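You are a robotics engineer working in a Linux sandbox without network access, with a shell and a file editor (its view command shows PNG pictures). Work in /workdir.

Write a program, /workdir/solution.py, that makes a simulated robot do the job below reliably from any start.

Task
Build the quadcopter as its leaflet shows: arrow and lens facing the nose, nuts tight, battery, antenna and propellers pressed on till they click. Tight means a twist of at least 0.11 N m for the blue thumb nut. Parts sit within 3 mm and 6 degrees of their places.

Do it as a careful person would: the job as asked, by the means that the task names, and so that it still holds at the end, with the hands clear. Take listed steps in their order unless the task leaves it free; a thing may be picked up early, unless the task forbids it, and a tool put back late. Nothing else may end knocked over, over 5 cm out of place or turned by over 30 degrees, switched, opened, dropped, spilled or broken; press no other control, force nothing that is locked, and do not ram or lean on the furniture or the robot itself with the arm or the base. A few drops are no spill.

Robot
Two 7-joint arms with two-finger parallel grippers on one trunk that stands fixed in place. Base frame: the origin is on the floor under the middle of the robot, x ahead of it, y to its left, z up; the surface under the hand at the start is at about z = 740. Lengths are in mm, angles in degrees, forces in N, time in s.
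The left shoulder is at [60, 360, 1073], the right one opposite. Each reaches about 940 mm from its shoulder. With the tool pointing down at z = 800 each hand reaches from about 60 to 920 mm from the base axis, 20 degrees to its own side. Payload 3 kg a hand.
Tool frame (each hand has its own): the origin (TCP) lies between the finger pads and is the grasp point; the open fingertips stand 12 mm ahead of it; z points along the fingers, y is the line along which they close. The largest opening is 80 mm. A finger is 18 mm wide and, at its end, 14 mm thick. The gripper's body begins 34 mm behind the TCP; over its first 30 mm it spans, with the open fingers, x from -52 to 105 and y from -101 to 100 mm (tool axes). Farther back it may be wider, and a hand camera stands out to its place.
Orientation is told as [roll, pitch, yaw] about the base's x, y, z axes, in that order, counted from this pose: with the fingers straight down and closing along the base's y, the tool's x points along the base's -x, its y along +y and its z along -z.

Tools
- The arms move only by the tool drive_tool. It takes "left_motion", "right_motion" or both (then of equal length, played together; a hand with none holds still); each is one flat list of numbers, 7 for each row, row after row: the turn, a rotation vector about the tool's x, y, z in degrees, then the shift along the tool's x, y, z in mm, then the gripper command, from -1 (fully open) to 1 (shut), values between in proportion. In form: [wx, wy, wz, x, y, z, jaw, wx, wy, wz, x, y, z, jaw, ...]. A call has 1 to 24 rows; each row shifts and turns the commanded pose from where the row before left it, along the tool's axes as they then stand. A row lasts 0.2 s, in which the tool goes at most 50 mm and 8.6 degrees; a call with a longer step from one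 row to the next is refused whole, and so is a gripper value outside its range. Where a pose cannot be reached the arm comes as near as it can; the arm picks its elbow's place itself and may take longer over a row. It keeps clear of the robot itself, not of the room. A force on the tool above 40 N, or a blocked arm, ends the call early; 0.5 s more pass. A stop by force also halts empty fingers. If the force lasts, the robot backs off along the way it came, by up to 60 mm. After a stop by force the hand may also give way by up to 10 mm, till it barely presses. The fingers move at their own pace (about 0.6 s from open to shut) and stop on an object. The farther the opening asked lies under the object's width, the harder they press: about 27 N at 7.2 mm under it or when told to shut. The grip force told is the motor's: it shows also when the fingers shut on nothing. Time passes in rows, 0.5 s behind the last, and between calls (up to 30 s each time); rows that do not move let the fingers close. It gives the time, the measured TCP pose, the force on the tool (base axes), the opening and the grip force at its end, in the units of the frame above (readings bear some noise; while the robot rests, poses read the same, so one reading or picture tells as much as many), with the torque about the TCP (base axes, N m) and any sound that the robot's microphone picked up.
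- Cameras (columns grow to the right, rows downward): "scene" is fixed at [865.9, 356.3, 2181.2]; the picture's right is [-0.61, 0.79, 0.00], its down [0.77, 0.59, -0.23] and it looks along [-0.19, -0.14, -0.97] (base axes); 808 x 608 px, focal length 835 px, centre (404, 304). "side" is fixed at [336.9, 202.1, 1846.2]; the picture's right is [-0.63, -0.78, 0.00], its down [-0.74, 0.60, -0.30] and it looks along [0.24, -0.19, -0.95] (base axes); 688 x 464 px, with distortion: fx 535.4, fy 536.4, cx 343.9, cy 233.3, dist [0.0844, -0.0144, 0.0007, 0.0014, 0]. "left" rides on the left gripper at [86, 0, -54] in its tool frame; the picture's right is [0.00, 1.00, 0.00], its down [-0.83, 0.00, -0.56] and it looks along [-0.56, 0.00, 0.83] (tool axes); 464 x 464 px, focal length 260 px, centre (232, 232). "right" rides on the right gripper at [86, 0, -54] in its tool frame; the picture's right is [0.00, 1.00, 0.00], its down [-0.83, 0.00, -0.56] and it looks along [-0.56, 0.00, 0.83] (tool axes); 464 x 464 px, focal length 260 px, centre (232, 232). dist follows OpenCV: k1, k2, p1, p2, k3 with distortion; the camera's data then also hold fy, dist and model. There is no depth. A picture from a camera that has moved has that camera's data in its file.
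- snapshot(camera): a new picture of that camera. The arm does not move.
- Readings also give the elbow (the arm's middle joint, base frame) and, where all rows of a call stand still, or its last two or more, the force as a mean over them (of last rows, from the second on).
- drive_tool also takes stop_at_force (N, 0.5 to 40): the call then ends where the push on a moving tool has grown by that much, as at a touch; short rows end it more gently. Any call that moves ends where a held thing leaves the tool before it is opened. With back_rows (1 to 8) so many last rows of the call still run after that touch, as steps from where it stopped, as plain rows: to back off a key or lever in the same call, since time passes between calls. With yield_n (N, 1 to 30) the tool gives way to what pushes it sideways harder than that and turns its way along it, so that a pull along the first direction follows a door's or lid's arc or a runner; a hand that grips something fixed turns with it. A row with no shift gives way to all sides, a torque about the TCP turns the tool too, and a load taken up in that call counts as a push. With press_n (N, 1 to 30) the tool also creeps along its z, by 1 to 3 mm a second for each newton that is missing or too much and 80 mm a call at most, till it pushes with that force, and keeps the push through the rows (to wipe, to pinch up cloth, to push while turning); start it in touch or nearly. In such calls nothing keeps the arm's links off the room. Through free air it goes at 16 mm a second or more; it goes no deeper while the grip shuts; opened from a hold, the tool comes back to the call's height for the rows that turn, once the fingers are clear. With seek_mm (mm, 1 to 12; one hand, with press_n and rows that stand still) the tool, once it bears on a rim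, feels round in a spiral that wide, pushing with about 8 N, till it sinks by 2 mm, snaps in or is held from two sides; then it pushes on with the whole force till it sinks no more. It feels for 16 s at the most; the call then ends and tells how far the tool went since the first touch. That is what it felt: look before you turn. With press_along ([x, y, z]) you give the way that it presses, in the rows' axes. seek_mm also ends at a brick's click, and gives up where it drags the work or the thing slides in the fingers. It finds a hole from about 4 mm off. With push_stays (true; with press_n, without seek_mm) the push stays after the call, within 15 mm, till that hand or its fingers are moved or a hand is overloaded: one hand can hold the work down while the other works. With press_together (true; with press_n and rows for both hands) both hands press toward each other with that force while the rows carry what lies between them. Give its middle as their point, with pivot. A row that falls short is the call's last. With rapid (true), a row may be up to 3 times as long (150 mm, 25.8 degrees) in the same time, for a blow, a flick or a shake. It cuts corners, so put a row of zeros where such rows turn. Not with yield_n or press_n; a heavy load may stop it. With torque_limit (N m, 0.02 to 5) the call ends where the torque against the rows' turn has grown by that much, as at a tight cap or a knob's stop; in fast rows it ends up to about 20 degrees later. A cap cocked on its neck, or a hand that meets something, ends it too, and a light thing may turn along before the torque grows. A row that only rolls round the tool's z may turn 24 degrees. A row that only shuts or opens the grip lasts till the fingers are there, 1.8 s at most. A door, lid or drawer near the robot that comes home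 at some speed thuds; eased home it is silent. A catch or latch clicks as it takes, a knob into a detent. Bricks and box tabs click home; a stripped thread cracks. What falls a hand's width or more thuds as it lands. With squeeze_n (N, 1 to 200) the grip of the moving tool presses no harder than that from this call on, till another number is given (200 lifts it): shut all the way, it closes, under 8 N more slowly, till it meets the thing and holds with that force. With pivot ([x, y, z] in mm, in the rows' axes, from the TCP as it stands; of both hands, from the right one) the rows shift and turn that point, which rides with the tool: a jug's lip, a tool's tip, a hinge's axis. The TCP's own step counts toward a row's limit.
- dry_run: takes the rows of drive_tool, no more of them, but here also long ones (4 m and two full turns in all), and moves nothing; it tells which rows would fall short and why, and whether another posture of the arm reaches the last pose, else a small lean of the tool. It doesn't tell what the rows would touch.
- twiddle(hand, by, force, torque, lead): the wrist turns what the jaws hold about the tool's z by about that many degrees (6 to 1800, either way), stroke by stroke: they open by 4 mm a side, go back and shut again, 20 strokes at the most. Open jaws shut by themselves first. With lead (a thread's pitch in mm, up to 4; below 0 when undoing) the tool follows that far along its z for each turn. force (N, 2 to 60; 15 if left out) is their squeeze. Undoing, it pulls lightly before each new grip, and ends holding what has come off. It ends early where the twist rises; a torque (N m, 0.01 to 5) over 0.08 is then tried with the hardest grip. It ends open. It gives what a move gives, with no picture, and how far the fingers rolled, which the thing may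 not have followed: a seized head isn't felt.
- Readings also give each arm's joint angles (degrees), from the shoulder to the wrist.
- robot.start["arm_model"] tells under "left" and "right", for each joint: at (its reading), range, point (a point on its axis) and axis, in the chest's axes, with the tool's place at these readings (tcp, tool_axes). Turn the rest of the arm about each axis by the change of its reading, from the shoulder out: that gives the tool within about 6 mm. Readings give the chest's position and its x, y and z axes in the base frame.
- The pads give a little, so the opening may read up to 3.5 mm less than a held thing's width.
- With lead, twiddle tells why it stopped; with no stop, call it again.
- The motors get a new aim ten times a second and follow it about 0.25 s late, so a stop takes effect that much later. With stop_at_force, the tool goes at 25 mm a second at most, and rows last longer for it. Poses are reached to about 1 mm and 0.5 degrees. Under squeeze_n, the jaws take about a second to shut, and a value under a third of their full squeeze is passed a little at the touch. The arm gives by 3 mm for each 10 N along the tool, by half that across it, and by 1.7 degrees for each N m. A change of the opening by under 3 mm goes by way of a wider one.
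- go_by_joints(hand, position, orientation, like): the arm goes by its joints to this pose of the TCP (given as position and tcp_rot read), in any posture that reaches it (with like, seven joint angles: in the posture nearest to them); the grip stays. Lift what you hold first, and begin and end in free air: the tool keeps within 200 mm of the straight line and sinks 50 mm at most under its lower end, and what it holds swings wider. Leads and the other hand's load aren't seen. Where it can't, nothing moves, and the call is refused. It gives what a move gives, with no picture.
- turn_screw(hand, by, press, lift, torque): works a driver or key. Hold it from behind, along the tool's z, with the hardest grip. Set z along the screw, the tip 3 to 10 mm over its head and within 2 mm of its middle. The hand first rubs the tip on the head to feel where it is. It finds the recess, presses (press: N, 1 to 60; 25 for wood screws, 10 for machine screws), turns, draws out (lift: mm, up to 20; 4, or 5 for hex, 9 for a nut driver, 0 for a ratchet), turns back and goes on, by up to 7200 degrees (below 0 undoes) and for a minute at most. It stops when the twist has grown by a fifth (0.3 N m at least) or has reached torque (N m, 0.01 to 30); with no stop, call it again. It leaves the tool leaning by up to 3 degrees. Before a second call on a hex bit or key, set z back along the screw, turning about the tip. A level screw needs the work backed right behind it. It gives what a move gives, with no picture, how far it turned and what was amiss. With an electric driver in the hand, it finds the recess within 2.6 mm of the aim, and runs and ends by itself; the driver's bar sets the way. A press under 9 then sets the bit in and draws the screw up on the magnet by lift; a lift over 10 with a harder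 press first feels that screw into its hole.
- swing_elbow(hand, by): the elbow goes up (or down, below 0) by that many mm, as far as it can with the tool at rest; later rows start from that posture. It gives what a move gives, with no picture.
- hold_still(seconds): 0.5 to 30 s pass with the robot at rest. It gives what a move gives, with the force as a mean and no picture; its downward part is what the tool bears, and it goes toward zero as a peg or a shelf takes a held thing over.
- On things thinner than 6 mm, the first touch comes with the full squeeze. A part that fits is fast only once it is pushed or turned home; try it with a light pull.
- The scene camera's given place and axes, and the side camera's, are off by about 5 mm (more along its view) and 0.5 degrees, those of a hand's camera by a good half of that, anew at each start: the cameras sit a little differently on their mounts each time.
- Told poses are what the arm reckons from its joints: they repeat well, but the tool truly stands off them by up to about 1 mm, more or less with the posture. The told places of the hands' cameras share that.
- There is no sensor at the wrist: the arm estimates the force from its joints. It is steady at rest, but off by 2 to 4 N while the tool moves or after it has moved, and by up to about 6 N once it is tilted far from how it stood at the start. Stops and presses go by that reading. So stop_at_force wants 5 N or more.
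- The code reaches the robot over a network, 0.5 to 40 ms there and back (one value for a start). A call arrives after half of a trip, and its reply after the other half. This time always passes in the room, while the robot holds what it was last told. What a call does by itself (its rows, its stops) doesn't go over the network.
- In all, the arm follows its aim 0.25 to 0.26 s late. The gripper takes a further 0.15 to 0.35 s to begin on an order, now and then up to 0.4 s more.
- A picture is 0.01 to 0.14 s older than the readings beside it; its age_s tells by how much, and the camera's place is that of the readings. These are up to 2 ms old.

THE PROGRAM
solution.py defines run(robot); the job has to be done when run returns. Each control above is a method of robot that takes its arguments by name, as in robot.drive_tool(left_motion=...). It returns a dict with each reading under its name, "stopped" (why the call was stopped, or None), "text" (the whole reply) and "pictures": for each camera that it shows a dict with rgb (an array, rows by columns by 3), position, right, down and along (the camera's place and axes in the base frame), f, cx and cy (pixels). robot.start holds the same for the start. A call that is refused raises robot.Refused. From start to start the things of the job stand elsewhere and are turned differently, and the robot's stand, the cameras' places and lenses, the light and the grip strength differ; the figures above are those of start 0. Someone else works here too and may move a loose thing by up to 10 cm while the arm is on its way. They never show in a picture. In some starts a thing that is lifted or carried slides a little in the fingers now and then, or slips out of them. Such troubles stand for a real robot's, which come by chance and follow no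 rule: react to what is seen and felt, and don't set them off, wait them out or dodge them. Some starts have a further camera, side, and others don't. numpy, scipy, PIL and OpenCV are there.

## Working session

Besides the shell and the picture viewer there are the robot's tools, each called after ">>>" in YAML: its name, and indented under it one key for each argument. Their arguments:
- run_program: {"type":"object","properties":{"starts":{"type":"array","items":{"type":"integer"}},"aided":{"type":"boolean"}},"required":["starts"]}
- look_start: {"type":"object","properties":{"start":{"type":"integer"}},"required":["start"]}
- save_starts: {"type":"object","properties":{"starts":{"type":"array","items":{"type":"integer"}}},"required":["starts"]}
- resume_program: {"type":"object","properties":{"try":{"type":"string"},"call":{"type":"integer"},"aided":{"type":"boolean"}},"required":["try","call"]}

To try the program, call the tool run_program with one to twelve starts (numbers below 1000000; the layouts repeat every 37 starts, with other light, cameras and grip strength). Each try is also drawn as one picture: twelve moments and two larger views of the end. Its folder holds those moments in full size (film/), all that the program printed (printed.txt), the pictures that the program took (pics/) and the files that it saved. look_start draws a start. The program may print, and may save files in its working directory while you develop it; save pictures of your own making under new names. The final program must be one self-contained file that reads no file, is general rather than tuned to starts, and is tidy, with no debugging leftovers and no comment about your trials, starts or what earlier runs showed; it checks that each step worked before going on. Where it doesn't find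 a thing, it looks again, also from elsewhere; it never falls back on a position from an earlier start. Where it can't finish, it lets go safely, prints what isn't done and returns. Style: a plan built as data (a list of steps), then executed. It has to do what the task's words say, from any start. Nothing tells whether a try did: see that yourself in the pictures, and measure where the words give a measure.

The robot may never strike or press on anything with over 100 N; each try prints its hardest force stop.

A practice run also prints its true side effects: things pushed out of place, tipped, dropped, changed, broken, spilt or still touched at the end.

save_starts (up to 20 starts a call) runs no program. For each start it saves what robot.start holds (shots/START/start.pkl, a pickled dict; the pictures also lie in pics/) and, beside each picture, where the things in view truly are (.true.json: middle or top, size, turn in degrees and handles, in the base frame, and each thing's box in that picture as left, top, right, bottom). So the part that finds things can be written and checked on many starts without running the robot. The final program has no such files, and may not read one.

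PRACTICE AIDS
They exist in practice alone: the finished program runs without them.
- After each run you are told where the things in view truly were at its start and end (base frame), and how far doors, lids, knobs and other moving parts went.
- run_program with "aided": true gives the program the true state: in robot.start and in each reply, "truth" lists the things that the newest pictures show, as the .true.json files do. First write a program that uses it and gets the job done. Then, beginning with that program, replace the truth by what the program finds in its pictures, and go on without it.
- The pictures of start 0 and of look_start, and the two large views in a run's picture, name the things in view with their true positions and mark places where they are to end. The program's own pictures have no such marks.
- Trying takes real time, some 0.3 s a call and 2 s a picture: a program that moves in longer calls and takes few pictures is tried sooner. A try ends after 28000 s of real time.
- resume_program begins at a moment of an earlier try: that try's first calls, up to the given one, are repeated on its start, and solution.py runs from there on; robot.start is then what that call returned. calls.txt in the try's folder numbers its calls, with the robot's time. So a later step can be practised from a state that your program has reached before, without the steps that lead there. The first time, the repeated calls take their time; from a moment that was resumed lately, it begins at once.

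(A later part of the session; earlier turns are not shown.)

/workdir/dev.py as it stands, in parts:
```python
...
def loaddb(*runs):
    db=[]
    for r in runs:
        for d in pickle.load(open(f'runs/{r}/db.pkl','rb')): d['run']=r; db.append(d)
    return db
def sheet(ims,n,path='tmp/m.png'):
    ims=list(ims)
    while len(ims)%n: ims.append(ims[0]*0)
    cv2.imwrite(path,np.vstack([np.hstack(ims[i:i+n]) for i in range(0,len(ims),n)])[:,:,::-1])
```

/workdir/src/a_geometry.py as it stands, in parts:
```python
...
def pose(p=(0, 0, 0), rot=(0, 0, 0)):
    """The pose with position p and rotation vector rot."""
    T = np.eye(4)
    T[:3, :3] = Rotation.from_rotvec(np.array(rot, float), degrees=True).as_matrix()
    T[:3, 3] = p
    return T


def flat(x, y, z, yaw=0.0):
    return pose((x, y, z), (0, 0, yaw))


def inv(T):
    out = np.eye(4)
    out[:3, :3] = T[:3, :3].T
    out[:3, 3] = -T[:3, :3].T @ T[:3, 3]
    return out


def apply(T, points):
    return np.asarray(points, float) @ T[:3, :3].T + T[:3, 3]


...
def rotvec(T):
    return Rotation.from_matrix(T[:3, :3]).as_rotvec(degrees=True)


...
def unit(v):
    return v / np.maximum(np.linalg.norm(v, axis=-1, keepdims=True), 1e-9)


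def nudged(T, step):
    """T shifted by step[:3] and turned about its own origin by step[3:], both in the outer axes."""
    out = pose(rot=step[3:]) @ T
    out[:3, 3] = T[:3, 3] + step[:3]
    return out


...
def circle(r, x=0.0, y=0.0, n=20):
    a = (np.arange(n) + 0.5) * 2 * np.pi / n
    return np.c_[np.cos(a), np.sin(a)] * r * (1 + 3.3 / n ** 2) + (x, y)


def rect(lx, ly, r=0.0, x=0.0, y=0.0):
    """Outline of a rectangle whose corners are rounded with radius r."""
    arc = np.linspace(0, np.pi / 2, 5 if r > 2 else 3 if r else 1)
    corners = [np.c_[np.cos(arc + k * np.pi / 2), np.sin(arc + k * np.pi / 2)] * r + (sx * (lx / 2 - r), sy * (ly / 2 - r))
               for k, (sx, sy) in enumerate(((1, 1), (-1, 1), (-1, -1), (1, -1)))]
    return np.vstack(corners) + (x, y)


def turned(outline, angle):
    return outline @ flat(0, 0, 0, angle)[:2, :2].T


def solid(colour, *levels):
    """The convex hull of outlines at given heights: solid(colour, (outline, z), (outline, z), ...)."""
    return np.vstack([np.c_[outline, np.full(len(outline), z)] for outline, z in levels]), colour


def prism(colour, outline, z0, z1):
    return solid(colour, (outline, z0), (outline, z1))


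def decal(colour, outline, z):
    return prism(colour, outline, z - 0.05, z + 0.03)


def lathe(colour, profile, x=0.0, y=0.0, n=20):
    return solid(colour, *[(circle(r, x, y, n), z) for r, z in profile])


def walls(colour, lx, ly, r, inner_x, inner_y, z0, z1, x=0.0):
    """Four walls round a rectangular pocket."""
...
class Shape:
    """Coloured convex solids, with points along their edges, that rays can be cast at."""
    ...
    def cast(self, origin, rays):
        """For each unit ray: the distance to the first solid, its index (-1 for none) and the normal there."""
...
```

View /workdir/tmp/m.png

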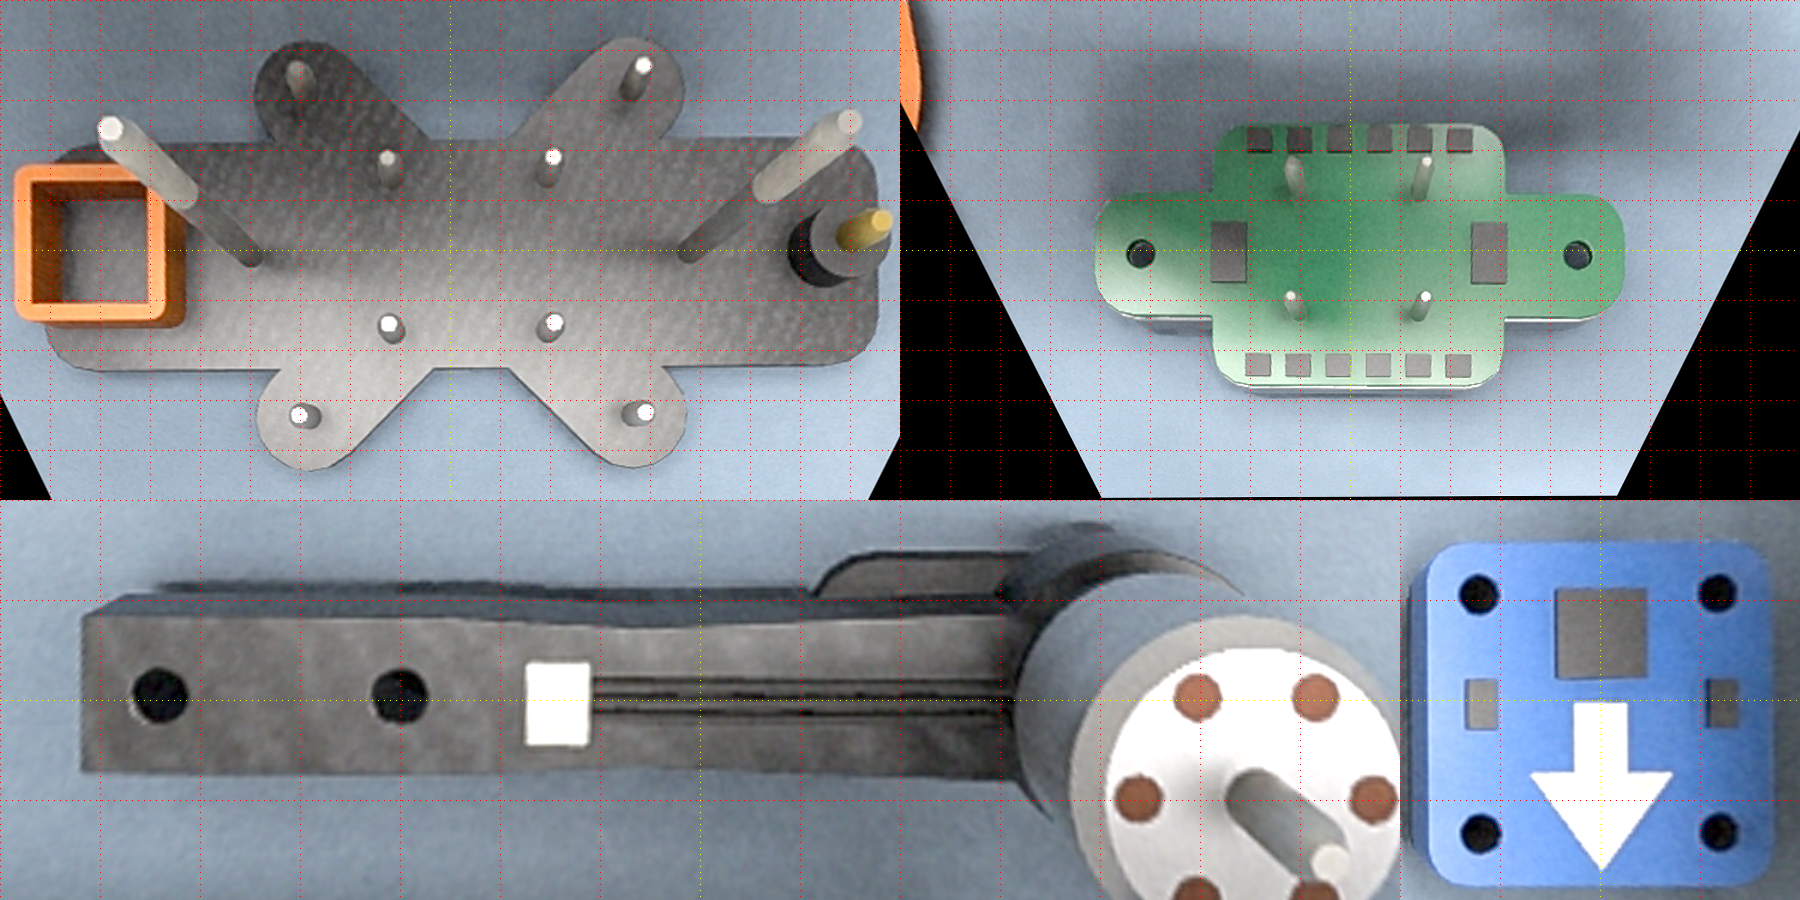

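```bash
cd /workdir; cat > src/c_vision.py <<'EOF'


# ---------------------------------------------------------------- pictures and the fitting of shapes to them

class View:
    """A picture and its camera; `hidden` lists the (shape, pose) of what hides things in it."""

    def __init__(self, picture, mount=np.eye(4), hidden=()):
        self.told = np.eye(4)
        self.told[:3] = np.array([picture[k] for k in ('right', 'down', 'along', 'position')], float).T
        self.told = pose(self.told[:3, 3], rotvec(self.told))
        self.T = self.told @ mount
        self.focal = np.array([picture['f'], picture.get('fy', picture['f'])], float)
        self.centre = np.array([picture['cx'], picture['cy']], float) - 0.5
        self.image = np.asarray(picture['rgb'], np.float32)
        if np.any(picture.get('dist', 0)):
            K = np.diag([*self.focal, 1.0])
            K[:2, 2] = self.centre
            self.image = cv2.undistort(self.image, K, np.array(picture['dist'], float))
        self.smooth = cv2.GaussianBlur(self.image, (0, 0), 0.6)
        self.size = np.array(self.image.shape[1::-1])
        self.hidden = list(hidden)

    @property
    def eye(self):
        return self.T[:3, 3]

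    def project(self, points):
        local = (points - self.eye) @ self.T[:3, :3]
        return local[..., :2] / np.maximum(local[..., 2:], 1e-3) * self.focal + self.centre

    def rays(self, pixels):
        xy = (np.asarray(pixels, float) - self.centre) / self.focal
        return unit(np.concatenate([xy, np.ones_like(xy[..., :1])], -1) @ self.T[:3, :3].T)

    def at_height(self, pixels, z):
        rays = self.rays(pixels)
        return self.eye + rays * (z - self.eye[2]) / np.minimum(rays[..., 2:], -1e-3)

    def contains(self, pixels, margin=2):
        return ((pixels > margin) & (pixels < self.size - 1 - margin)).all(-1)

    def pixel_size(self, point):
        return max((point - self.eye) @ self.T[:3, 2], 20.0) / self.focal[0]

    def colours(self, pixels):
        return sample(self.smooth, pixels)


def sample(image, pixels):
    """The image's values at fractional pixels, in an array of any shape."""
    maps = np.clip(pixels, -1e4, 1e4).astype(np.float32).reshape(-1, 2)
    count = len(maps)
    maps = np.vstack([maps, np.zeros((1024 - count % 1024, 2), np.float32)]).reshape(-1, 1024, 2)
    values = cv2.remap(image, maps, None, cv2.INTER_LINEAR, borderMode=cv2.BORDER_REPLICATE)
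    return values.reshape(-1, *image.shape[2:])[:count].reshape(pixels.shape[:-1] + image.shape[2:])


def trace(things, eye, rays, ground):
    """Distance, shaded colour and index of the thing that each ray meets first (-1 and ground for none)."""
    depth = np.full(len(rays), np.inf)
    colour = np.tile(np.asarray(ground, float), (len(rays), 1))
    owner = np.full(len(rays), -1)
    for index, (shape, T) in enumerate(things):
        d, which, normal = shape.cast(apply(inv(T), eye), rays @ T[:3, :3])
        hit = d < depth
        depth[hit], owner[hit] = d[hit], index
        colour[hit] = shape.colours[which[hit]] * (0.66 + 0.34 * normal[hit] @ T[2, :3])[:, None]
    return depth, colour, owner


class Outline:
    """The edge points of a shape at pose T that a view shows, and the colour step expected across each."""

    def __init__(self, shape, T, view, around=(), limit=700, ground=MAT):
        self.view = view
        to_eye = unit(apply(inv(T), view.eye) - shape.points)
        left, right = (shape.left * to_eye).sum(1) > 0, (shape.right * to_eye).sum(1) > 0
        crease = (shape.left * shape.right).sum(1) < 0.5
        seen = shape.lengths * np.linalg.norm(np.cross(to_eye, shape.tangents), axis=1)
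        seen *= ((left != right) | (left & crease)) & view.contains(view.project(apply(T, shape.points)), 4)
        spacing = max(seen.sum() / (2 * limit), 1.5 * view.pixel_size(T[:3, 3]))
        chosen = np.flatnonzero(np.diff(np.floor(np.r_[0, np.cumsum(seen)] / spacing)))
        offset = apply(T, shape.points[chosen]) - view.eye
        rays, distance = unit(offset), np.linalg.norm(offset, axis=1)
        side = unit(np.cross(rays, shape.tangents[chosen] @ T[:3, :3].T)) * 0.9 / view.focal[0]
        things = [(shape, T), *around, *view.hidden]
        depth, colour, owner = (a.reshape(2, len(rays), *a.shape[1:])
                                for a in trace(things, view.eye, unit(np.vstack([rays + side, rays - side])), ground))
        step = (colour[0] - colour[1]) / (colour.mean((0, 2))[:, None] + 25)
        slack = 1.0 + 3.5 * distance / view.focal[0]
        keep = ((depth.min(0) > distance - slack) & (np.where(owner == 0, depth, np.inf).min(0) < distance + 3 * slack)
                & (np.linalg.norm(step, axis=1) > 0.25))
        self.chosen, self.step = chosen[keep], unit(step[keep])
        self.points = shape.points[self.chosen]
        self.sides = side[keep] @ T[:3, :3]
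        self.tangents = shape.tangents[self.chosen]

    def project(self, T):
        """Pixels of the points at pose T, and the unit normals of their edges in the picture."""
        pixels, ahead, aside = (self.view.project(apply(T, self.points + d))
                                for d in (0, 0.1 * self.tangents, 20 * self.sides))
        normals = unit(ahead - pixels)[:, ::-1] * (1, -1)
        return pixels, normals * np.sign(((aside - pixels) * normals).sum(1))[:, None]

    def match(self, T, reach):
        """Seeks each edge within `reach` pixels across it: gives the pixels found, the normals and weights."""
        pixels, normals = self.project(T)
        offsets = np.arange(-reach - 1.5, reach + 1.6, 0.5)
        line = pixels[:, None] + offsets[None, :, None] * normals[:, None]
        along = (normals[:, ::-1] * (1, -1))[:, None] * 0.8
        colours = sum(self.view.colours(line + k * along) for k in (-1, 0, 1)) / 3
        slope = ((colours[:, 2:] - colours[:, :-2]) * self.step[:, None]).sum(2)
        before, here, after = slope[:, :-2], slope[:, 1:-1], slope[:, 2:]
        strength = here / (colours[:, 2:-2].mean(2) + 25)
        rating = np.sqrt(np.clip(strength, 0, 0.4)) * np.exp(-0.5 * (offsets[2:-2] / reach) ** 2)
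        best = np.arange(len(pixels)), (rating * (here >= before) * (here > after)).argmax(1)
        before, here, after, strength = before[best], here[best], after[best], strength[best]
        peak = (here >= before) & (here > after)
        shift = offsets[2:-2][best[1]] + 0.25 * peak * (before - after) / np.minimum(before - 2 * here + after, -1e-6)
        return pixels + shift[:, None] * normals, normals, peak * np.clip((strength - 0.04) / 0.12, 0, 1)
EOF
cat > tmp/models0.py <<'EOF'
# parametric models for measuring
CARBON=(52,50,50); STEEL=(135,133,126); ORANGE=(225,105,35); GOLD=(170,135,45); BLACK=(22,22,23); WHITE=(225,222,214); HOLE=(10,11,13)
RED=(175,32,30); PCB=(42,115,66); CHIP=(62,60,60); BLUE=(40,85,170); MINT=(145,182,135); YELLOW=(205,158,45); SILVER=(185,186,190)
MAT=(105,128,152)
def frame(p):
    S=[prism(CARBON,rect(p['L'],p['W'],p['r'],p['x0']),0,p['t'])]
    for a in (45,135,225,315):
        S.append(prism(CARBON,turned(np.vstack([circle(p['lobe'],p['lobex'],n=24),circle(p['lobe2'],20)]),a),0,p['t']))
        for r in (p['p1'],p['p2']):
            x,y=turned(np.array([r,0.]),a); S.append(lathe(STEEL,[(p['pr'],p['t']),(p['pr'],p['ph']-2),(p['ptop'],p['ph'])],x,y,12))
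    for x in (-p['s'],p['s']):
        S+=[lathe((90,89,85),[(p['sr'],p['t']),(p['sr'],p['sz'])],x,0,12),lathe(STEEL,[(p['sr2'],p['sz']),(p['sr2'],p['sh']-2),(p['stop'],p['sh'])],x,0,12)]
    S+=walls(ORANGE,p['po'],p['po'],2.5,p['pi'],p['pi'],p['t'],p['pz'],p['px'])
    S+=[lathe((35,35,35),[(p['cr'],p['t']),(p['cr'],p['cz'])],p['cx']),lathe(GOLD,[(p['gr'],p['cz']),(p['gr'],p['gz']-2),(p['gtop'],p['gz'])],p['cx'],0,12)]
    return S
P={}
P['frame']=dict(L=168,W=46,r=11,x0=2,t=4,lobe=11,lobex=46,lobe2=11,p1=22,p2=46,pr=2.3,ph=11.5,ptop=1.4,s=44,sr=2.3,sr2=2.8,sz=33,sh=52,stop=2,po=28,pi=23,pz=13,px=71,cr=7,cz=12,cx=-71,gr=2.6,gz=22,gtop=1.6)
def arm(p,col=SILVER):
    # origin on the frame's middle, x along the arm
    z0,z1=p['z0'],p['z1']; m=p['m']
    w=lambda x,h:[(x,h),(x,-h)]
    S=[prism(CARBON,np.array(w(p['e'],p['w0'])+w(p['xa'],p['w0'])+w(p['xb'],p['w1'])),z0,z1),prism(CARBON,np.array(w(p['xb'],p['w1'])+w(m,p['w2'])),z0,z1),
       lathe(CARBON,[(p['dr'],z0),(p['dr'],z1)],m,n=24),prism((35,35,36),rect(p['fl'],p['fw'],6,p['fx']),0,p['fz']),
       lathe((35,35,36),[(p['br'],z1),(p['br'],p['bz'])],m,n=24),
       lathe(col,[(p['mr'],p['bz']),(p['mr'],p['mz']-p['mc']),(p['mr2'],p['mz'])],m,n=28),
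       lathe(STEEL,[(p['shr'],p['mz']),(p['shr'],p['shz']-2),(p['sht'],p['shz'])],m,n=12),
       decal(WHITE,rect(p['wl'],p['ww'],0,p['wx']),p['wz'])]
    S+=[decal(HOLE,circle(p['hr'],x),z1) for x in (p['h1'],p['h2'])]
    S+=[decal((95,50,35),circle(p['dot'],*(turned(np.array([p['dotr'],0]),a)+(m,0)),n=10),p['mz']) for a in range(0,360,60)]
    return S
P['arm']=dict(z0=4,z1=12,m=120,e=14,w0=7.8,xa=50,xb=68,w1=6.9,w2=8.8,dr=15,fl=46,fw=22,fx=108,fz=3,br=13,bz=17,mr=13.5,mz=32,mc=1.5,mr2=11,shr=2.2,shz=41,sht=1.4,wl=6.3,ww=8.2,wx=62,wz=12.5,hr=2.75,h1=22,h2=46,dot=1.8,dotr=8.5)
def board(p):
    z=p['t']
    S=[prism(PCB,rect(p['L'],p['w'],p['r']),z-1.6,z),prism(PCB,rect(p['l'],p['W'],p['r2']),z-1.6,z)]
    S+=[prism((95,97,100),rect(p['L']-p['i'],p['w']-p['i'],p['r']),0,z-1.6),prism((95,97,100),rect(p['l']-p['i'],p['W']-p['i'],p['r2']),0,z-1.6)]
    for s in (1,-1):
        S+=[decal(HOLE,circle(p['hr'],s*p['s']),z),decal(CHIP,rect(p['cl'],p['cw'],0,s*p['cx']),p['cz'])]
        S+=[decal(CHIP,rect(p['ml'],p['mw'],0,k*p['mp'],s*p['my']),p['mz']) for k in np.arange(-2.5,3)]
        S+=[lathe(STEEL,[(p['pr'],z),(p['pr'],p['ph']-2),(p['pt'],p['ph'])],s*p['p'],k*p['p'],10) for k in (1,-1)]
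    return S
P['board']=dict(t=8,L=106,w=25,r=9,l=58,W=53,r2=7,i=0.3,hr=2.8,s=44,cl=7,cw=12,cx=26,cz=8.3,ml=5,mw=4.6,mp=8,my=22.5,mz=8.3,pr=1.6,ph=17,pt=0.8,p=12)
def fc(p):
    z=p['t']
    S=[prism(BLUE,rect(p['L'],p['L'],p['r']),z-p['b'],z),prism((28,32,42),rect(p['L2'],p['L2'],p['r']),0,z-p['b'])]
    S+=[decal(HOLE,circle(p['hr'],a*p['p'],b*p['p']),z) for a in (1,-1) for b in (1,-1)]
    S+=[decal(CHIP,rect(p['c'],p['c'],0,p['cx']),p['cz'])]+[decal(CHIP,rect(p['sl'],p['sw'],0,p['sx'],s*p['sy']),p['cz']) for s in (1,-1)]
    S+=[decal(WHITE,np.array([(p['a0'],p['aw']),(p['a0'],-p['aw']),(p['a1'],-p['aw']),(p['a1'],p['aw'])]),z),decal(WHITE,np.array([(p['a1'],p['ah']),(p['a1'],-p['ah']),(p['a2'],0)]),z)]
    return S
P['fc']=dict(t=8,L=34,r=5,b=3,L2=33.8,hr=2,p=12,c=9,cx=-8,cz=8.2,sl=5,sw=3.2,sx=-1,sy=12,a0=-1,aw=2.6,a1=6,ah=7,a2=16)
def canopy(p):
    S=[prism(MINT,rect(p['L'],p['w'],p['r']),0,p['ez']),prism(MINT,rect(p['l'],p['W'],p['r2']),0,p['bz'])]
    S+=walls(MINT,p['ol'],p['ow'],3,p['il'],p['iw'],p['bz'],p['rz'])
    for s in (1,-1): S+=[decal(HOLE,circle(p['hr'],s*p['s']),p['ez']),decal((190,145,50),rect(p['cl'],p['cw'],0,s*p['cx']),p['bz'])]
    return S
P['canopy']=dict(L=108,w=25,r=9,ez=15,l=70,W=44,r2=6,bz=15.5,ol=65,ow=37,il=59,iw=31,rz=20,hr=2.9,s=44,cl=3,cw=11,cx=7.5)
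def camera(p):
    L,c=p['L'],p['c']
    S=[solid(WHITE,(rect(L,L,p['r']),0),(rect(L,L,p['r']),p['h']-c),(rect(L-2*c,L-2*c,p['r']),p['h']))]
    pts,col=lathe(BLACK,[(p['lr'],L/2),(p['lr'],p['lx']-1),(p['lr']-1,p['lx'])])
    return S+[(pts[:,[2,0,1]]+(0,0,p['lz']),col)]
P['camera']=dict(L=22,c=0.5,r=2,h=28,lr=7,lx=18,lz=18)
def battery(p):
    L,W,c,h=p['L'],p['W'],p['c'],p['h']
    S=[solid((68,68,70),(rect(L,W,p['r']),0),(rect(L,W,p['r']),h-c),(rect(L-2*c,W-2*c,p['r']),h))]
    for s in (1,-1): S.append(solid(YELLOW,(rect(p['bw'],W+0.1,0,s*p['bx']),0.5),(rect(p['bw'],W+0.1,0,s*p['bx']),h-c),(rect(p['bw'],W-2*c,0,s*p['bx']),h+0.05)))
    return S
P['battery']=dict(L=58,W=30,c=0.6,h=26,r=2,bw=5,bx=23.5)
def nut(p):
    return [lathe((25,65,135),[(p['r'],0),(p['r'],p['h']-p['c']),(p['r']-p['c'],p['h'])],n=24),decal(HOLE,circle(p['hr']),p['h'])]
P['nut']=dict(r=9.3,h=12,c=0.4,hr=2.7)
def antenna(p):
    return [lathe((130,100,35),[(p['r0'],0),(p['r0'],p['z0'])]),lathe(BLACK,[(p['r1'],p['z0']),(p['r1'],p['z1']),(p['r2'],p['z2'])]),lathe(BLACK,[(p['r2'],p['z2']),(p['r2'],p['z3'])],n=12),
            lathe(RED,[(p['r4']-p['c'],p['z3']),(p['r4'],p['z3']+p['c']),(p['r4'],p['z4']),(p['r5'],p['z5'])])]
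P['antenna']=dict(r0=6,z0=10,r1=5.5,z1=22,r2=2.2,z2=25,z3=43,r4=7.5,c=1,z4=54,r5=4.5,z5=57)
def prop(p,col=ORANGE,hand=1):
    S=[lathe(col,[(p['r'],0),(p['r'],p['h'])]),decal(HOLE,circle(p['hr']),p['h'])]
    xs=[5.5,12,22,33,45,53,60]
    def sec(x):
        w,d,o=(np.interp(x,xs,[p[k+str(i)] for i in range(7)]) for k in 'wdo')
        return [(x,hand*o+s*w,p['z']+hand*s*d+t) for s in (1,-1) for t in (-0.5,0.5)]
    cuts=sorted(xs+[p['s0'],p['s1'],p['s2'],p['s3']])
    for a,b in zip(cuts,cuts[1:]):
        white=p['s0']<(a+b)/2<p['s1'] or p['s2']<(a+b)/2<p['s3']
        for s in (1,-1): S.append((np.array(sec(a)+sec(b))*(s,s,1),WHITE if white else col))
    return S
P['prop']=dict(r=6.5,h=10,hr=2.4,z=5.5,s0=42,s1=46,s2=48,s3=51.5)
for i,(w,d) in enumerate(zip([3.5,5,7.2,7.5,6.2,4.2,1.2],[1.5,2,2.3,2,1.4,0.8,0.2])): P['prop'].update({f'w{i}':w,f'd{i}':d,f'o{i}':0.})
def finger(p):
    # the finger on +y, its face at y=0 (tool axes)
    w=p['w']; zt=p['zt']
    side=np.array([(w,zt),(-w,zt),(-w,p['zs']),(-p['xm'],p['zm']),(-p['xe'],p['ze']),(p['xe'],p['ze']),(p['xm'],p['zm']),(w,p['zs'])])
    ex=lambda s,y0,y1:np.vstack([np.c_[s[:,0],np.full(len(s),y),s[:,1]] for y in (y0,y1)])
    S=[(ex(side,p['y0'],p['y1']),(24,24,24)),(ex(side*(p['k'],1),p['y1'],p['y2']),(120,122,122))]
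    q=lambda z,y0,y1,w:[(x,y,z) for x in (w,-w) for y in (y0,y1)]
    S.append((np.array(q(zt,p['y1'],p['y2']+1,9)+q(-24,p['y3'],p['y4'],9.5)),(120,122,122)))
    S.append((np.array(q(-24,p['y3'],p['y4'],9.5)+q(-38,p['y5'],p['y4'],10)),(120,122,122)))
    return S
P['finger']=dict(w=9,zt=-9,zs=5,xm=7,zm=8,xe=2.5,ze=10,y0=0,y1=9,y2=14,k=0.97,y3=15,y4=25,y5=11)
EOF
cat > tmp/ba.py <<'EOF'
import sys; sys.path.insert(0,'/workdir')
from dev import loaddb,sheet
import pickle,os
exec(open('src/a_geometry.py').read()); exec(open('tmp/models0.py').read()); exec(open('src/c_vision.py').read())
db=loaddb('004_start25','004_start13','004_start0')
K={'carbon frame':('frame',frame,-90,(-2,0,0)),'silver motor arm':('arm',arm,0,(-74.5,0,0)),'red motor arm':('arm',lambda p:arm(p,RED),0,(-74.5,0,0)),'green power board':('board',board,90,(0,0,0)),
 'blue flight controller':('fc',fc,-90,(0,0,0)),'green canopy':('canopy',canopy,90,(0,0,0)),'white camera':('camera',camera,-90,(-3.5,0,0)),'yellow banded battery':('battery',battery,90,(0,0,0)),
 'blue thumb nut':('nut',nut,0,(0,0,0)),'antenna':('antenna',antenna,0,(0,0,0)),'orange propeller':('prop',lambda p:prop(p,ORANGE,HAND),90,(0,0,0)),'green propeller':('prop',lambda p:prop(p,MINT,-HAND),90,(0,0,0))}
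HAND=1
def verts(S): return [s[0] for s in S]
def bary(shape):
    # for each sample: the two corners that it lies between
    out=np.zeros((len(shape.points),3)); base=np.r_[0,np.cumsum([len(c) for c in shape.corners])]
    for o,c in enumerate(shape.corners):
        ii=np.flatnonzero(shape.owners==o); d=c[None]-shape.points[ii,None]; s=(d*shape.tangents[ii,None]).sum(2); off=np.linalg.norm(d-s[...,None]*shape.tangents[ii,None],axis=2)>1e-4
        a=np.where(off|(s>0),-1e9,s).argmax(1); b=np.where(off|(s<0),1e9,s).argmin(1); r=np.arange(len(ii)); sa,sb=s[r,a],s[r,b]
        out[ii]=np.c_[a+base[o],b+base[o],-sa/(sb-sa+1e-12)]
    return out
def fing(d,sh): 
    T=np.eye(4); T[:3,:3]=d['R']; T[:3,3]=d['p']
    return [(sh,T@pose(rot=(0,0,a))@pose((0,d['w']/2,0))) for a in (0,180)]
def state():
    if os.path.exists('tmp/ba.pkl'): return pickle.load(open('tmp/ba.pkl','rb'))
    st=dict(P=P,mount={},T={})
    for d in db:
        st['mount'][d['run'],d['h']]=np.eye(4)
        if d['name'] in K:
            t=d['t']; st['T'][d['name']]=flat(*t['centre'][:2],740,t['yaw']+K[d['name']][2])@pose(K[d['name']][3])
    st['mount']['004_start25','left']=pose((-0.34,0.35,3.5),(0.09,0.07,-0.31))
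    return st
def ba(st,names,reaches,shape_free=True,mount_free=True,fixed=(),sp=1.0):
    ds=[d for d in db if d['name'] in names]
    for reach in reaches:
        idx={}; 
        def I(k): return idx.setdefault(k,len(idx))
        rows=[]; fs=Shape(finger(st['P']['finger'])); stats={}
        for name in names:
            key,fn=K[name][:2] if name!='fingers' else ('finger',finger); p=st['P'][key]; S=fn(p); sh=Shape(S); V=np.vstack(verts(S))
            if shape_free:
                B=bary(sh); dV={k:(np.vstack(verts(fn({**p,k:p[k]+1e-3})))-V)/1e-3 for k in p if k not in fixed}
            for d in ds:
                if d['name']!=name: continue
                mk=(d['run'],d['h']); v=View(d['cam'],st['mount'][mk],fing(d,fs) if name!='fingers' else [])
                for T,ar in ([(st['T'][name],[])] if name!='fingers' else [(a[1],[b]) for a,b in (fing(d,fs),fing(d,fs)[::-1])]):
                    o=Outline(sh,T,v,ar,limit=1500)
                    if len(o.points)<5: continue
                    q,n,w=o.match(T,reach); X=apply(T,o.points); r=((v.project(X)-q)*n).sum(1)
                    G=np.stack([((v.project(X+e*1e-3)-v.project(X))*n).sum(1)/1e-3 for e in np.eye(3)],1)
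                    w=w/(1+(r/(0.25*reach))**2)**2
                    cols={}
                    if name!='fingers':
                        for k in range(3): cols[I((name,k))]=G[:,k]
                        cols[I((name,3))]=np.cross(X-T[:3,3],G)[:,2]*np.pi/180
                        # small error of each view
                        for k in range(3): cols[I(('v',id(d),k))]=G[:,k]
                    if mount_free:
                        Gc=G@v.T[:3,:3]; Xc=apply(inv(v.T),X); J=np.c_[-Gc,-np.cross(Xc,Gc)*np.pi/180]
                        for k in range(6): cols[I((mk,k))]=J[:,k]
                    if shape_free:
                        b=B[o.chosen]; Go=G@T[:3,:3]
                        for k,dv in dV.items(): cols[I((key,k))]=((dv[b[:,0].astype(int)]*(1-b[:,2:])+dv[b[:,1].astype(int)]*b[:,2:])*Go).sum(1)
                    rows.append((cols,r,w)); stats.setdefault(name,[]).append((np.mean((abs(r)<0.8)*(w>0.05)),np.sqrt((w*r*r).sum()/w.sum())))
        n=len(idx); H=np.zeros((n,n)); g=np.zeros(n)
        for cols,r,w in rows:
            ii=list(cols); J=np.stack(list(cols.values()),1); H[np.ix_(ii,ii)]+=J.T@(J*w[:,None]); g[ii]+=J.T@(w*r)
        for k,i in idx.items():
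            if k[0]=='v': H[i,i]+=1/0.08**2
            elif k[0] in P: H[i,i]+=20+sp; g[i]+=sp*(st['P'][k[0]][k[1]]-P0[k[0]][k[1]])
            elif k[0] in K and k[1]==2: H[i,i]+=50; g[i]+=50*(st['T'][k[0]][2,3]-740)
            else: H[i,i]+=0.5
        x=-np.linalg.solve(H,g)
        for name in names:
            if name!='fingers': st['T'][name]=nudged(st['T'][name],np.r_[[x[idx[name,k]] for k in range(3)],0,0,x[idx[name,3]]])
        for mk in st['mount']:
            if (mk,0) in idx: s=[x[idx[mk,k]] for k in range(6)]; st['mount'][mk]=st['mount'][mk]@pose(s[:3],s[3:])
        for k,i in idx.items():
            if k[0] in P: st['P'][k[0]][k[1]]+=x[i]
    for name in names: print(name,np.mean(stats[name],0).round(2),st['T'][name][:3,3].round(2) if name in K else '')
    for mk,M in st['mount'].items():
        if (mk,0) in idx: print(mk,M[:3,3].round(2),rotvec(M).round(2))
import copy; P0=copy.deepcopy(P)
def show(st,ids,n=3,S=600,path='tmp/m.png'):
    out=[]; fs=Shape(finger(st['P']['finger']))
    for i in ids:
        d=db[i]; name=d['name']; v=View(d['cam'],st['mount'][d['run'],d['h']],fing(d,fs) if name!='fingers' else [])
        if name=='fingers': sh,T=fing(d,fs)[0]
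        else: key,fn=K[name][:2]; sh=Shape(fn(st['P'][key])); T=st['T'][name]
        o=Outline(sh,T,v,limit=1500); px,nn=o.project(T); q,_,w=o.match(T,2)
        lo,hi=px.min(0)-6,px.max(0)+6; s=S/(hi-lo).max(); c=(lo+hi)/2; M=np.array([[s,0,S/2-s*c[0]],[0,s,S/2-s*c[1]]])
        im=np.clip(np.maximum(cv2.warpAffine(v.image,M,(S,S),flags=cv2.INTER_CUBIC),0)**0.7*5.8,0,255).astype('uint8')
        for a,b,ww in zip(px,q,w): cv2.circle(im,tuple((M@[*a,1]).round().astype(int)),1,(0,255,0) if ww>0.2 and np.linalg.norm(a-b)<0.8 else (255,0,255),-1)
        out.append(im)
    sheet(out,n,path)
def pr(st,*keys):
    for k in keys: print(k,' '.join(f'{a}={b:.2f}' for a,b in st['P'][k].items()))
EOF
cat > tmp/r1.py <<'EOF'
exec(open('tmp/ba.py').read())
st=state()
N=['carbon frame','silver motor arm','green power board','blue flight controller']
ba(st,N,[8,6,4],False,False)
ba(st,N,[6,5,4,3,3,2,2,2])
pr(st,'frame','arm','board','fc')
pickle.dump(st,open('tmp/ba.pkl','wb'))
show(st,[0,1,9,10,19,27])
EOF
rm -f tmp/ba.pkl; time python3 tmp/r1.py
```

```text
carbon frame [0.4  0.65] [471.38 -34.31 739.96]
silver motor arm [0.37 0.66] [475.35 224.53 740.41]
green power board [0.48 0.61] [598.57 -54.26 739.98]
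blue flight controller [0.39 0.63] [569.28 141.17 740.45]
carbon frame [0.73 0.29] [471.41 -33.89 740.46]
silver motor arm [0.77 0.25] [475.4  224.56 740.04]
green power board [0.74 0.27] [598.56 -54.12 739.65]
blue flight controller [0.68 0.33] [569.29 141.59 740.15]
('004_start25', 'left') [-0.57  0.13  3.25] [ 0.15  0.11 -0.21]
frame L=168.38 W=46.04 r=10.19 x0=1.93 t=3.10 lobe=10.89 lobex=46.01 lobe2=11.08 p1=22.02 p2=46.06 pr=1.74 ph=11.09 ptop=1.37 s=44.12 sr=2.52 sr2=2.47 sz=33.14 sh=51.20 stop=1.44 po=28.57 pi=22.53 pz=11.76 px=71.35 cr=7.45 cz=11.22 cx=-71.15 gr=2.94 gz=19.97 gtop=1.16
arm z0=4.31 z1=11.95 m=119.73 e=13.75 w0=7.98 xa=50.04 xb=68.33 w1=6.99 w2=8.86 dr=14.96 fl=45.48 fw=23.75 fx=108.96 fz=3.75 br=13.97 bz=16.51 mr=13.98 mz=31.87 mc=1.94 mr2=11.92 shr=2.46 shz=40.80 sht=1.34 wl=6.10 ww=8.05 wx=61.73 wz=13.57 hr=2.78 h1=21.77 h2=45.69 dot=1.91 dotr=9.40
board t=8.23 L=106.52 w=24.75 r=8.31 l=58.89 W=52.79 r2=7.52 i=-0.10 hr=2.95 s=43.97 cl=7.33 cw=12.29 cx=26.00 cz=8.56 ml=5.29 mw=4.80 mp=8.01 my=22.50 mz=8.55 pr=1.60 ph=17.25 pt=0.75 p=11.99
fc t=8.00 L=34.56 r=4.09 b=5.02 L2=33.94 hr=1.95 p=11.98 c=9.21 cx=-8.02 cz=8.29 sl=5.20 sw=3.23 sx=-0.96 sy=12.01 a0=-1.05 aw=2.58 a1=5.91 ah=7.14 a2=15.59
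real	0m11.100s
user	0m11.605s
sys	0m0.394s
```

View /workdir/tmp/m.png

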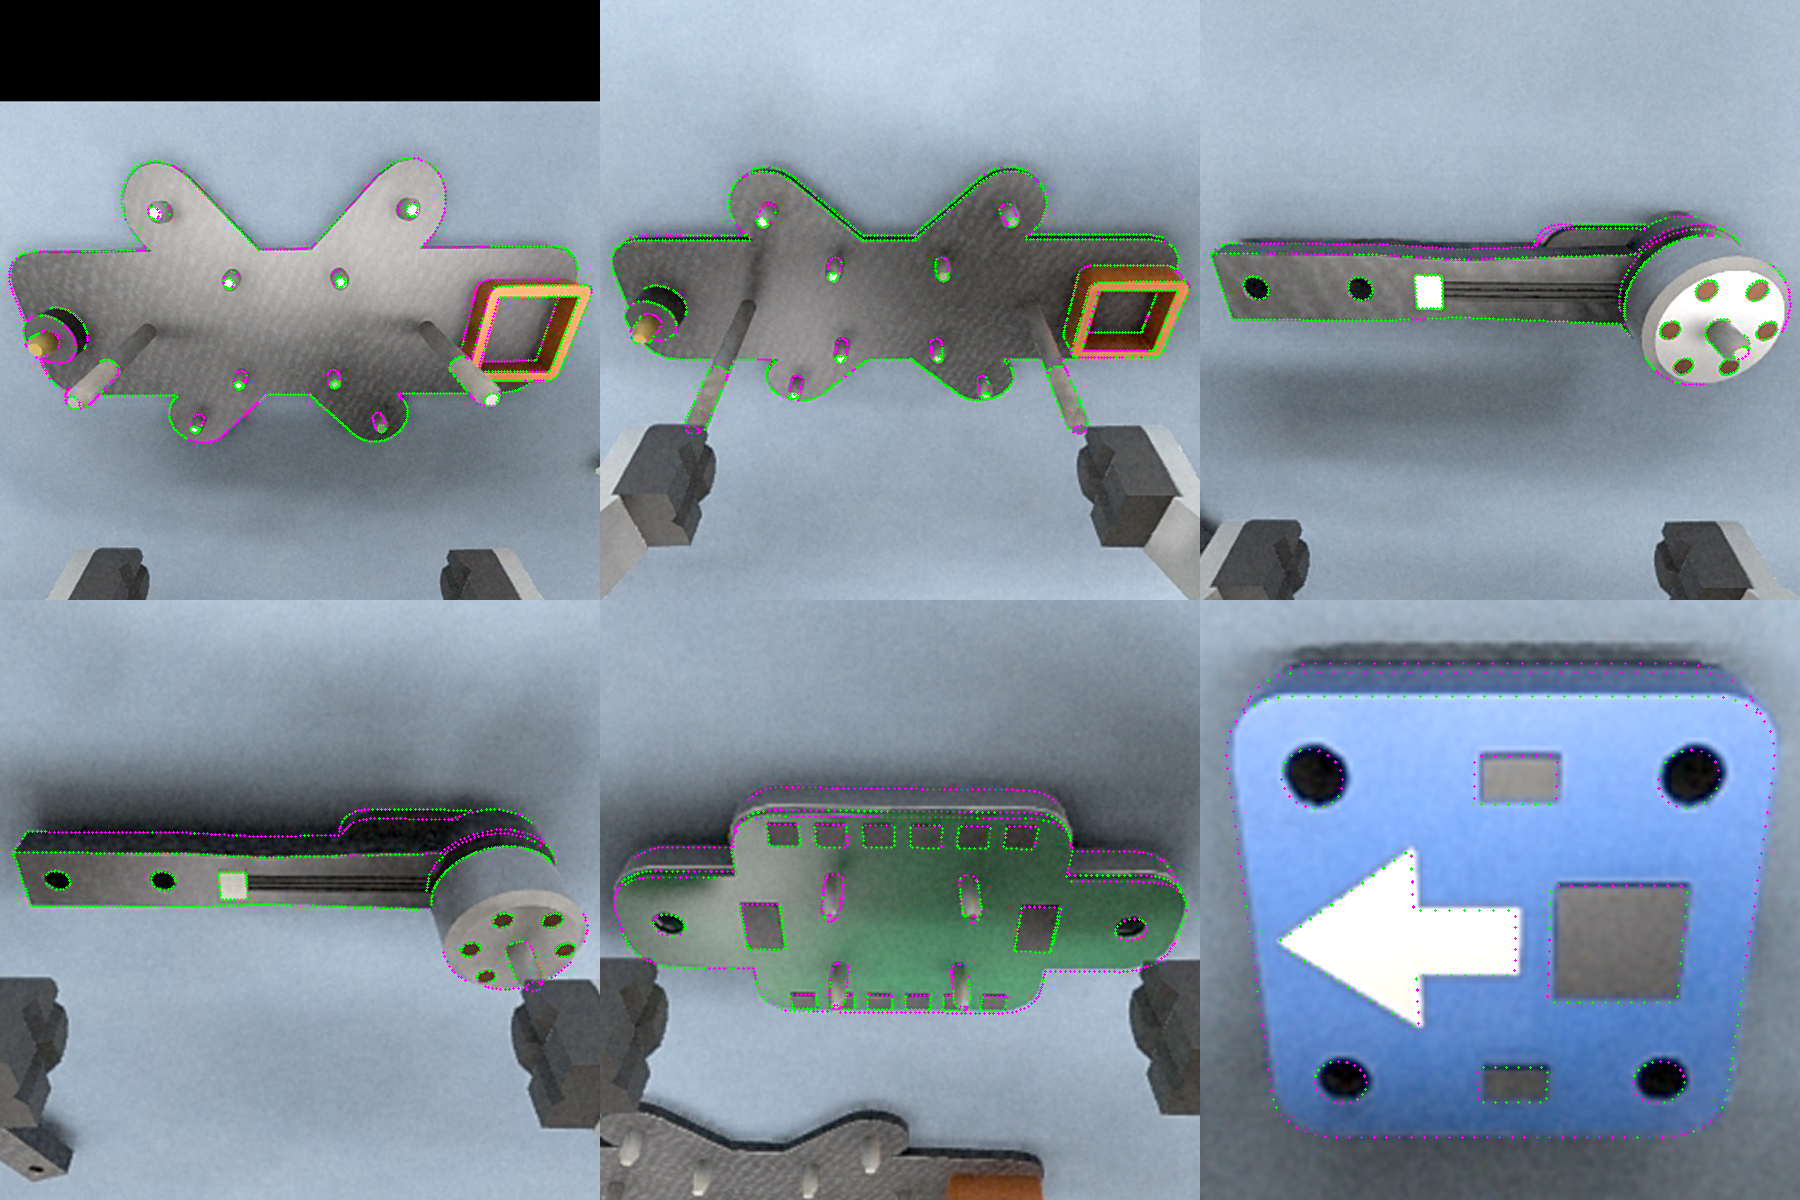

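```bash
cd /workdir; cat > tmp/r2.py <<'EOF'
exec(open('tmp/ba.py').read())
st=state()
for k in P:
    if k not in ('frame','arm','board','fc'): st['P'][k]=dict(P0[k])
N=['red motor arm','green canopy']
ba(st,N,[14,14,12,10,8,6,4,3],False,True)
N=['white camera','yellow banded battery']
ba(st,N,[14,14,12,10,8,6,4,3],False,True)
ba(st,['orange propeller'],[14,14,12,10,8,6,4,3],False,True)
ba(st,['green propeller'],[10,8,6,4,3],False,False)
ba(st,['blue thumb nut'],[14,14,12,10,8,6,4,3],False,True)
ba(st,['antenna'],[24,24,20,14,14,12,10,8,6,4,3],False,False)
ba(st,['green canopy','red motor arm','white camera','yellow banded battery','orange propeller','green propeller','blue thumb nut','antenna'],[6,5,4,4,3,3,2,2,2],fixed=('m','h1','h2'))
pr(st,'canopy','camera','battery','prop','nut','antenna','arm')
pickle.dump(st,open('tmp/ba2.pkl','wb'))
show(st,[45,46,65,75,36,37,82,84,100,91,93,108],4,460)
EOF
time python3 tmp/r2.py | grep -v "^[a-z ]* \[0.[0-9]* *0.[0-9]*\]xx" | tail -21
```

```text
red motor arm [0.78 0.31] [604.41  91.23 740.25]
green canopy [0.66 0.38] [718.19 230.44 739.93]
('004_start13', 'left') [-0.63 -0.94  1.04] [-0.01  0.03 -0.06]
white camera [0.66 0.4 ] [ 616.68 -342.69  739.97]
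yellow banded battery [0.6  0.45] [ 552.83 -261.93  740.1 ]
('004_start13', 'right') [-2.39 -1.44 -2.22] [-0.17  0.02  0.23]
orange propeller [0.39 0.54] [ 602.39 -157.04  739.93]
('004_start25', 'right') [ 0.34 -0.59 -1.34] [-0.26 -0.05 -0.14]
green propeller [0.2  0.62] [ 468.2  -183.35  740.51]
blue thumb nut [0.71 0.35] [ 571.49 -169.55  740.02]
('004_start0', 'right') [ 0.93  0.96 -7.27] [ 1.88 -0.06  0.1 ]Traceback (most recent call last):
  File "/workdir/tmp/r2.py", line 12, in <module>
    ba(st,['antenna'],[24,24,20,14,14,12,10,8,6,4,3],False,False)
    ~~^^^^^^^^^^^^^^^^^^^^^^^^^^^^^^^^^^^^^^^^^^^^^^^^^^^^^^^^^^^
  File "<string>", line 68, in ba
KeyError: 0

real	0m5.054s
user	0m5.130s
sys	0m0.123s
```

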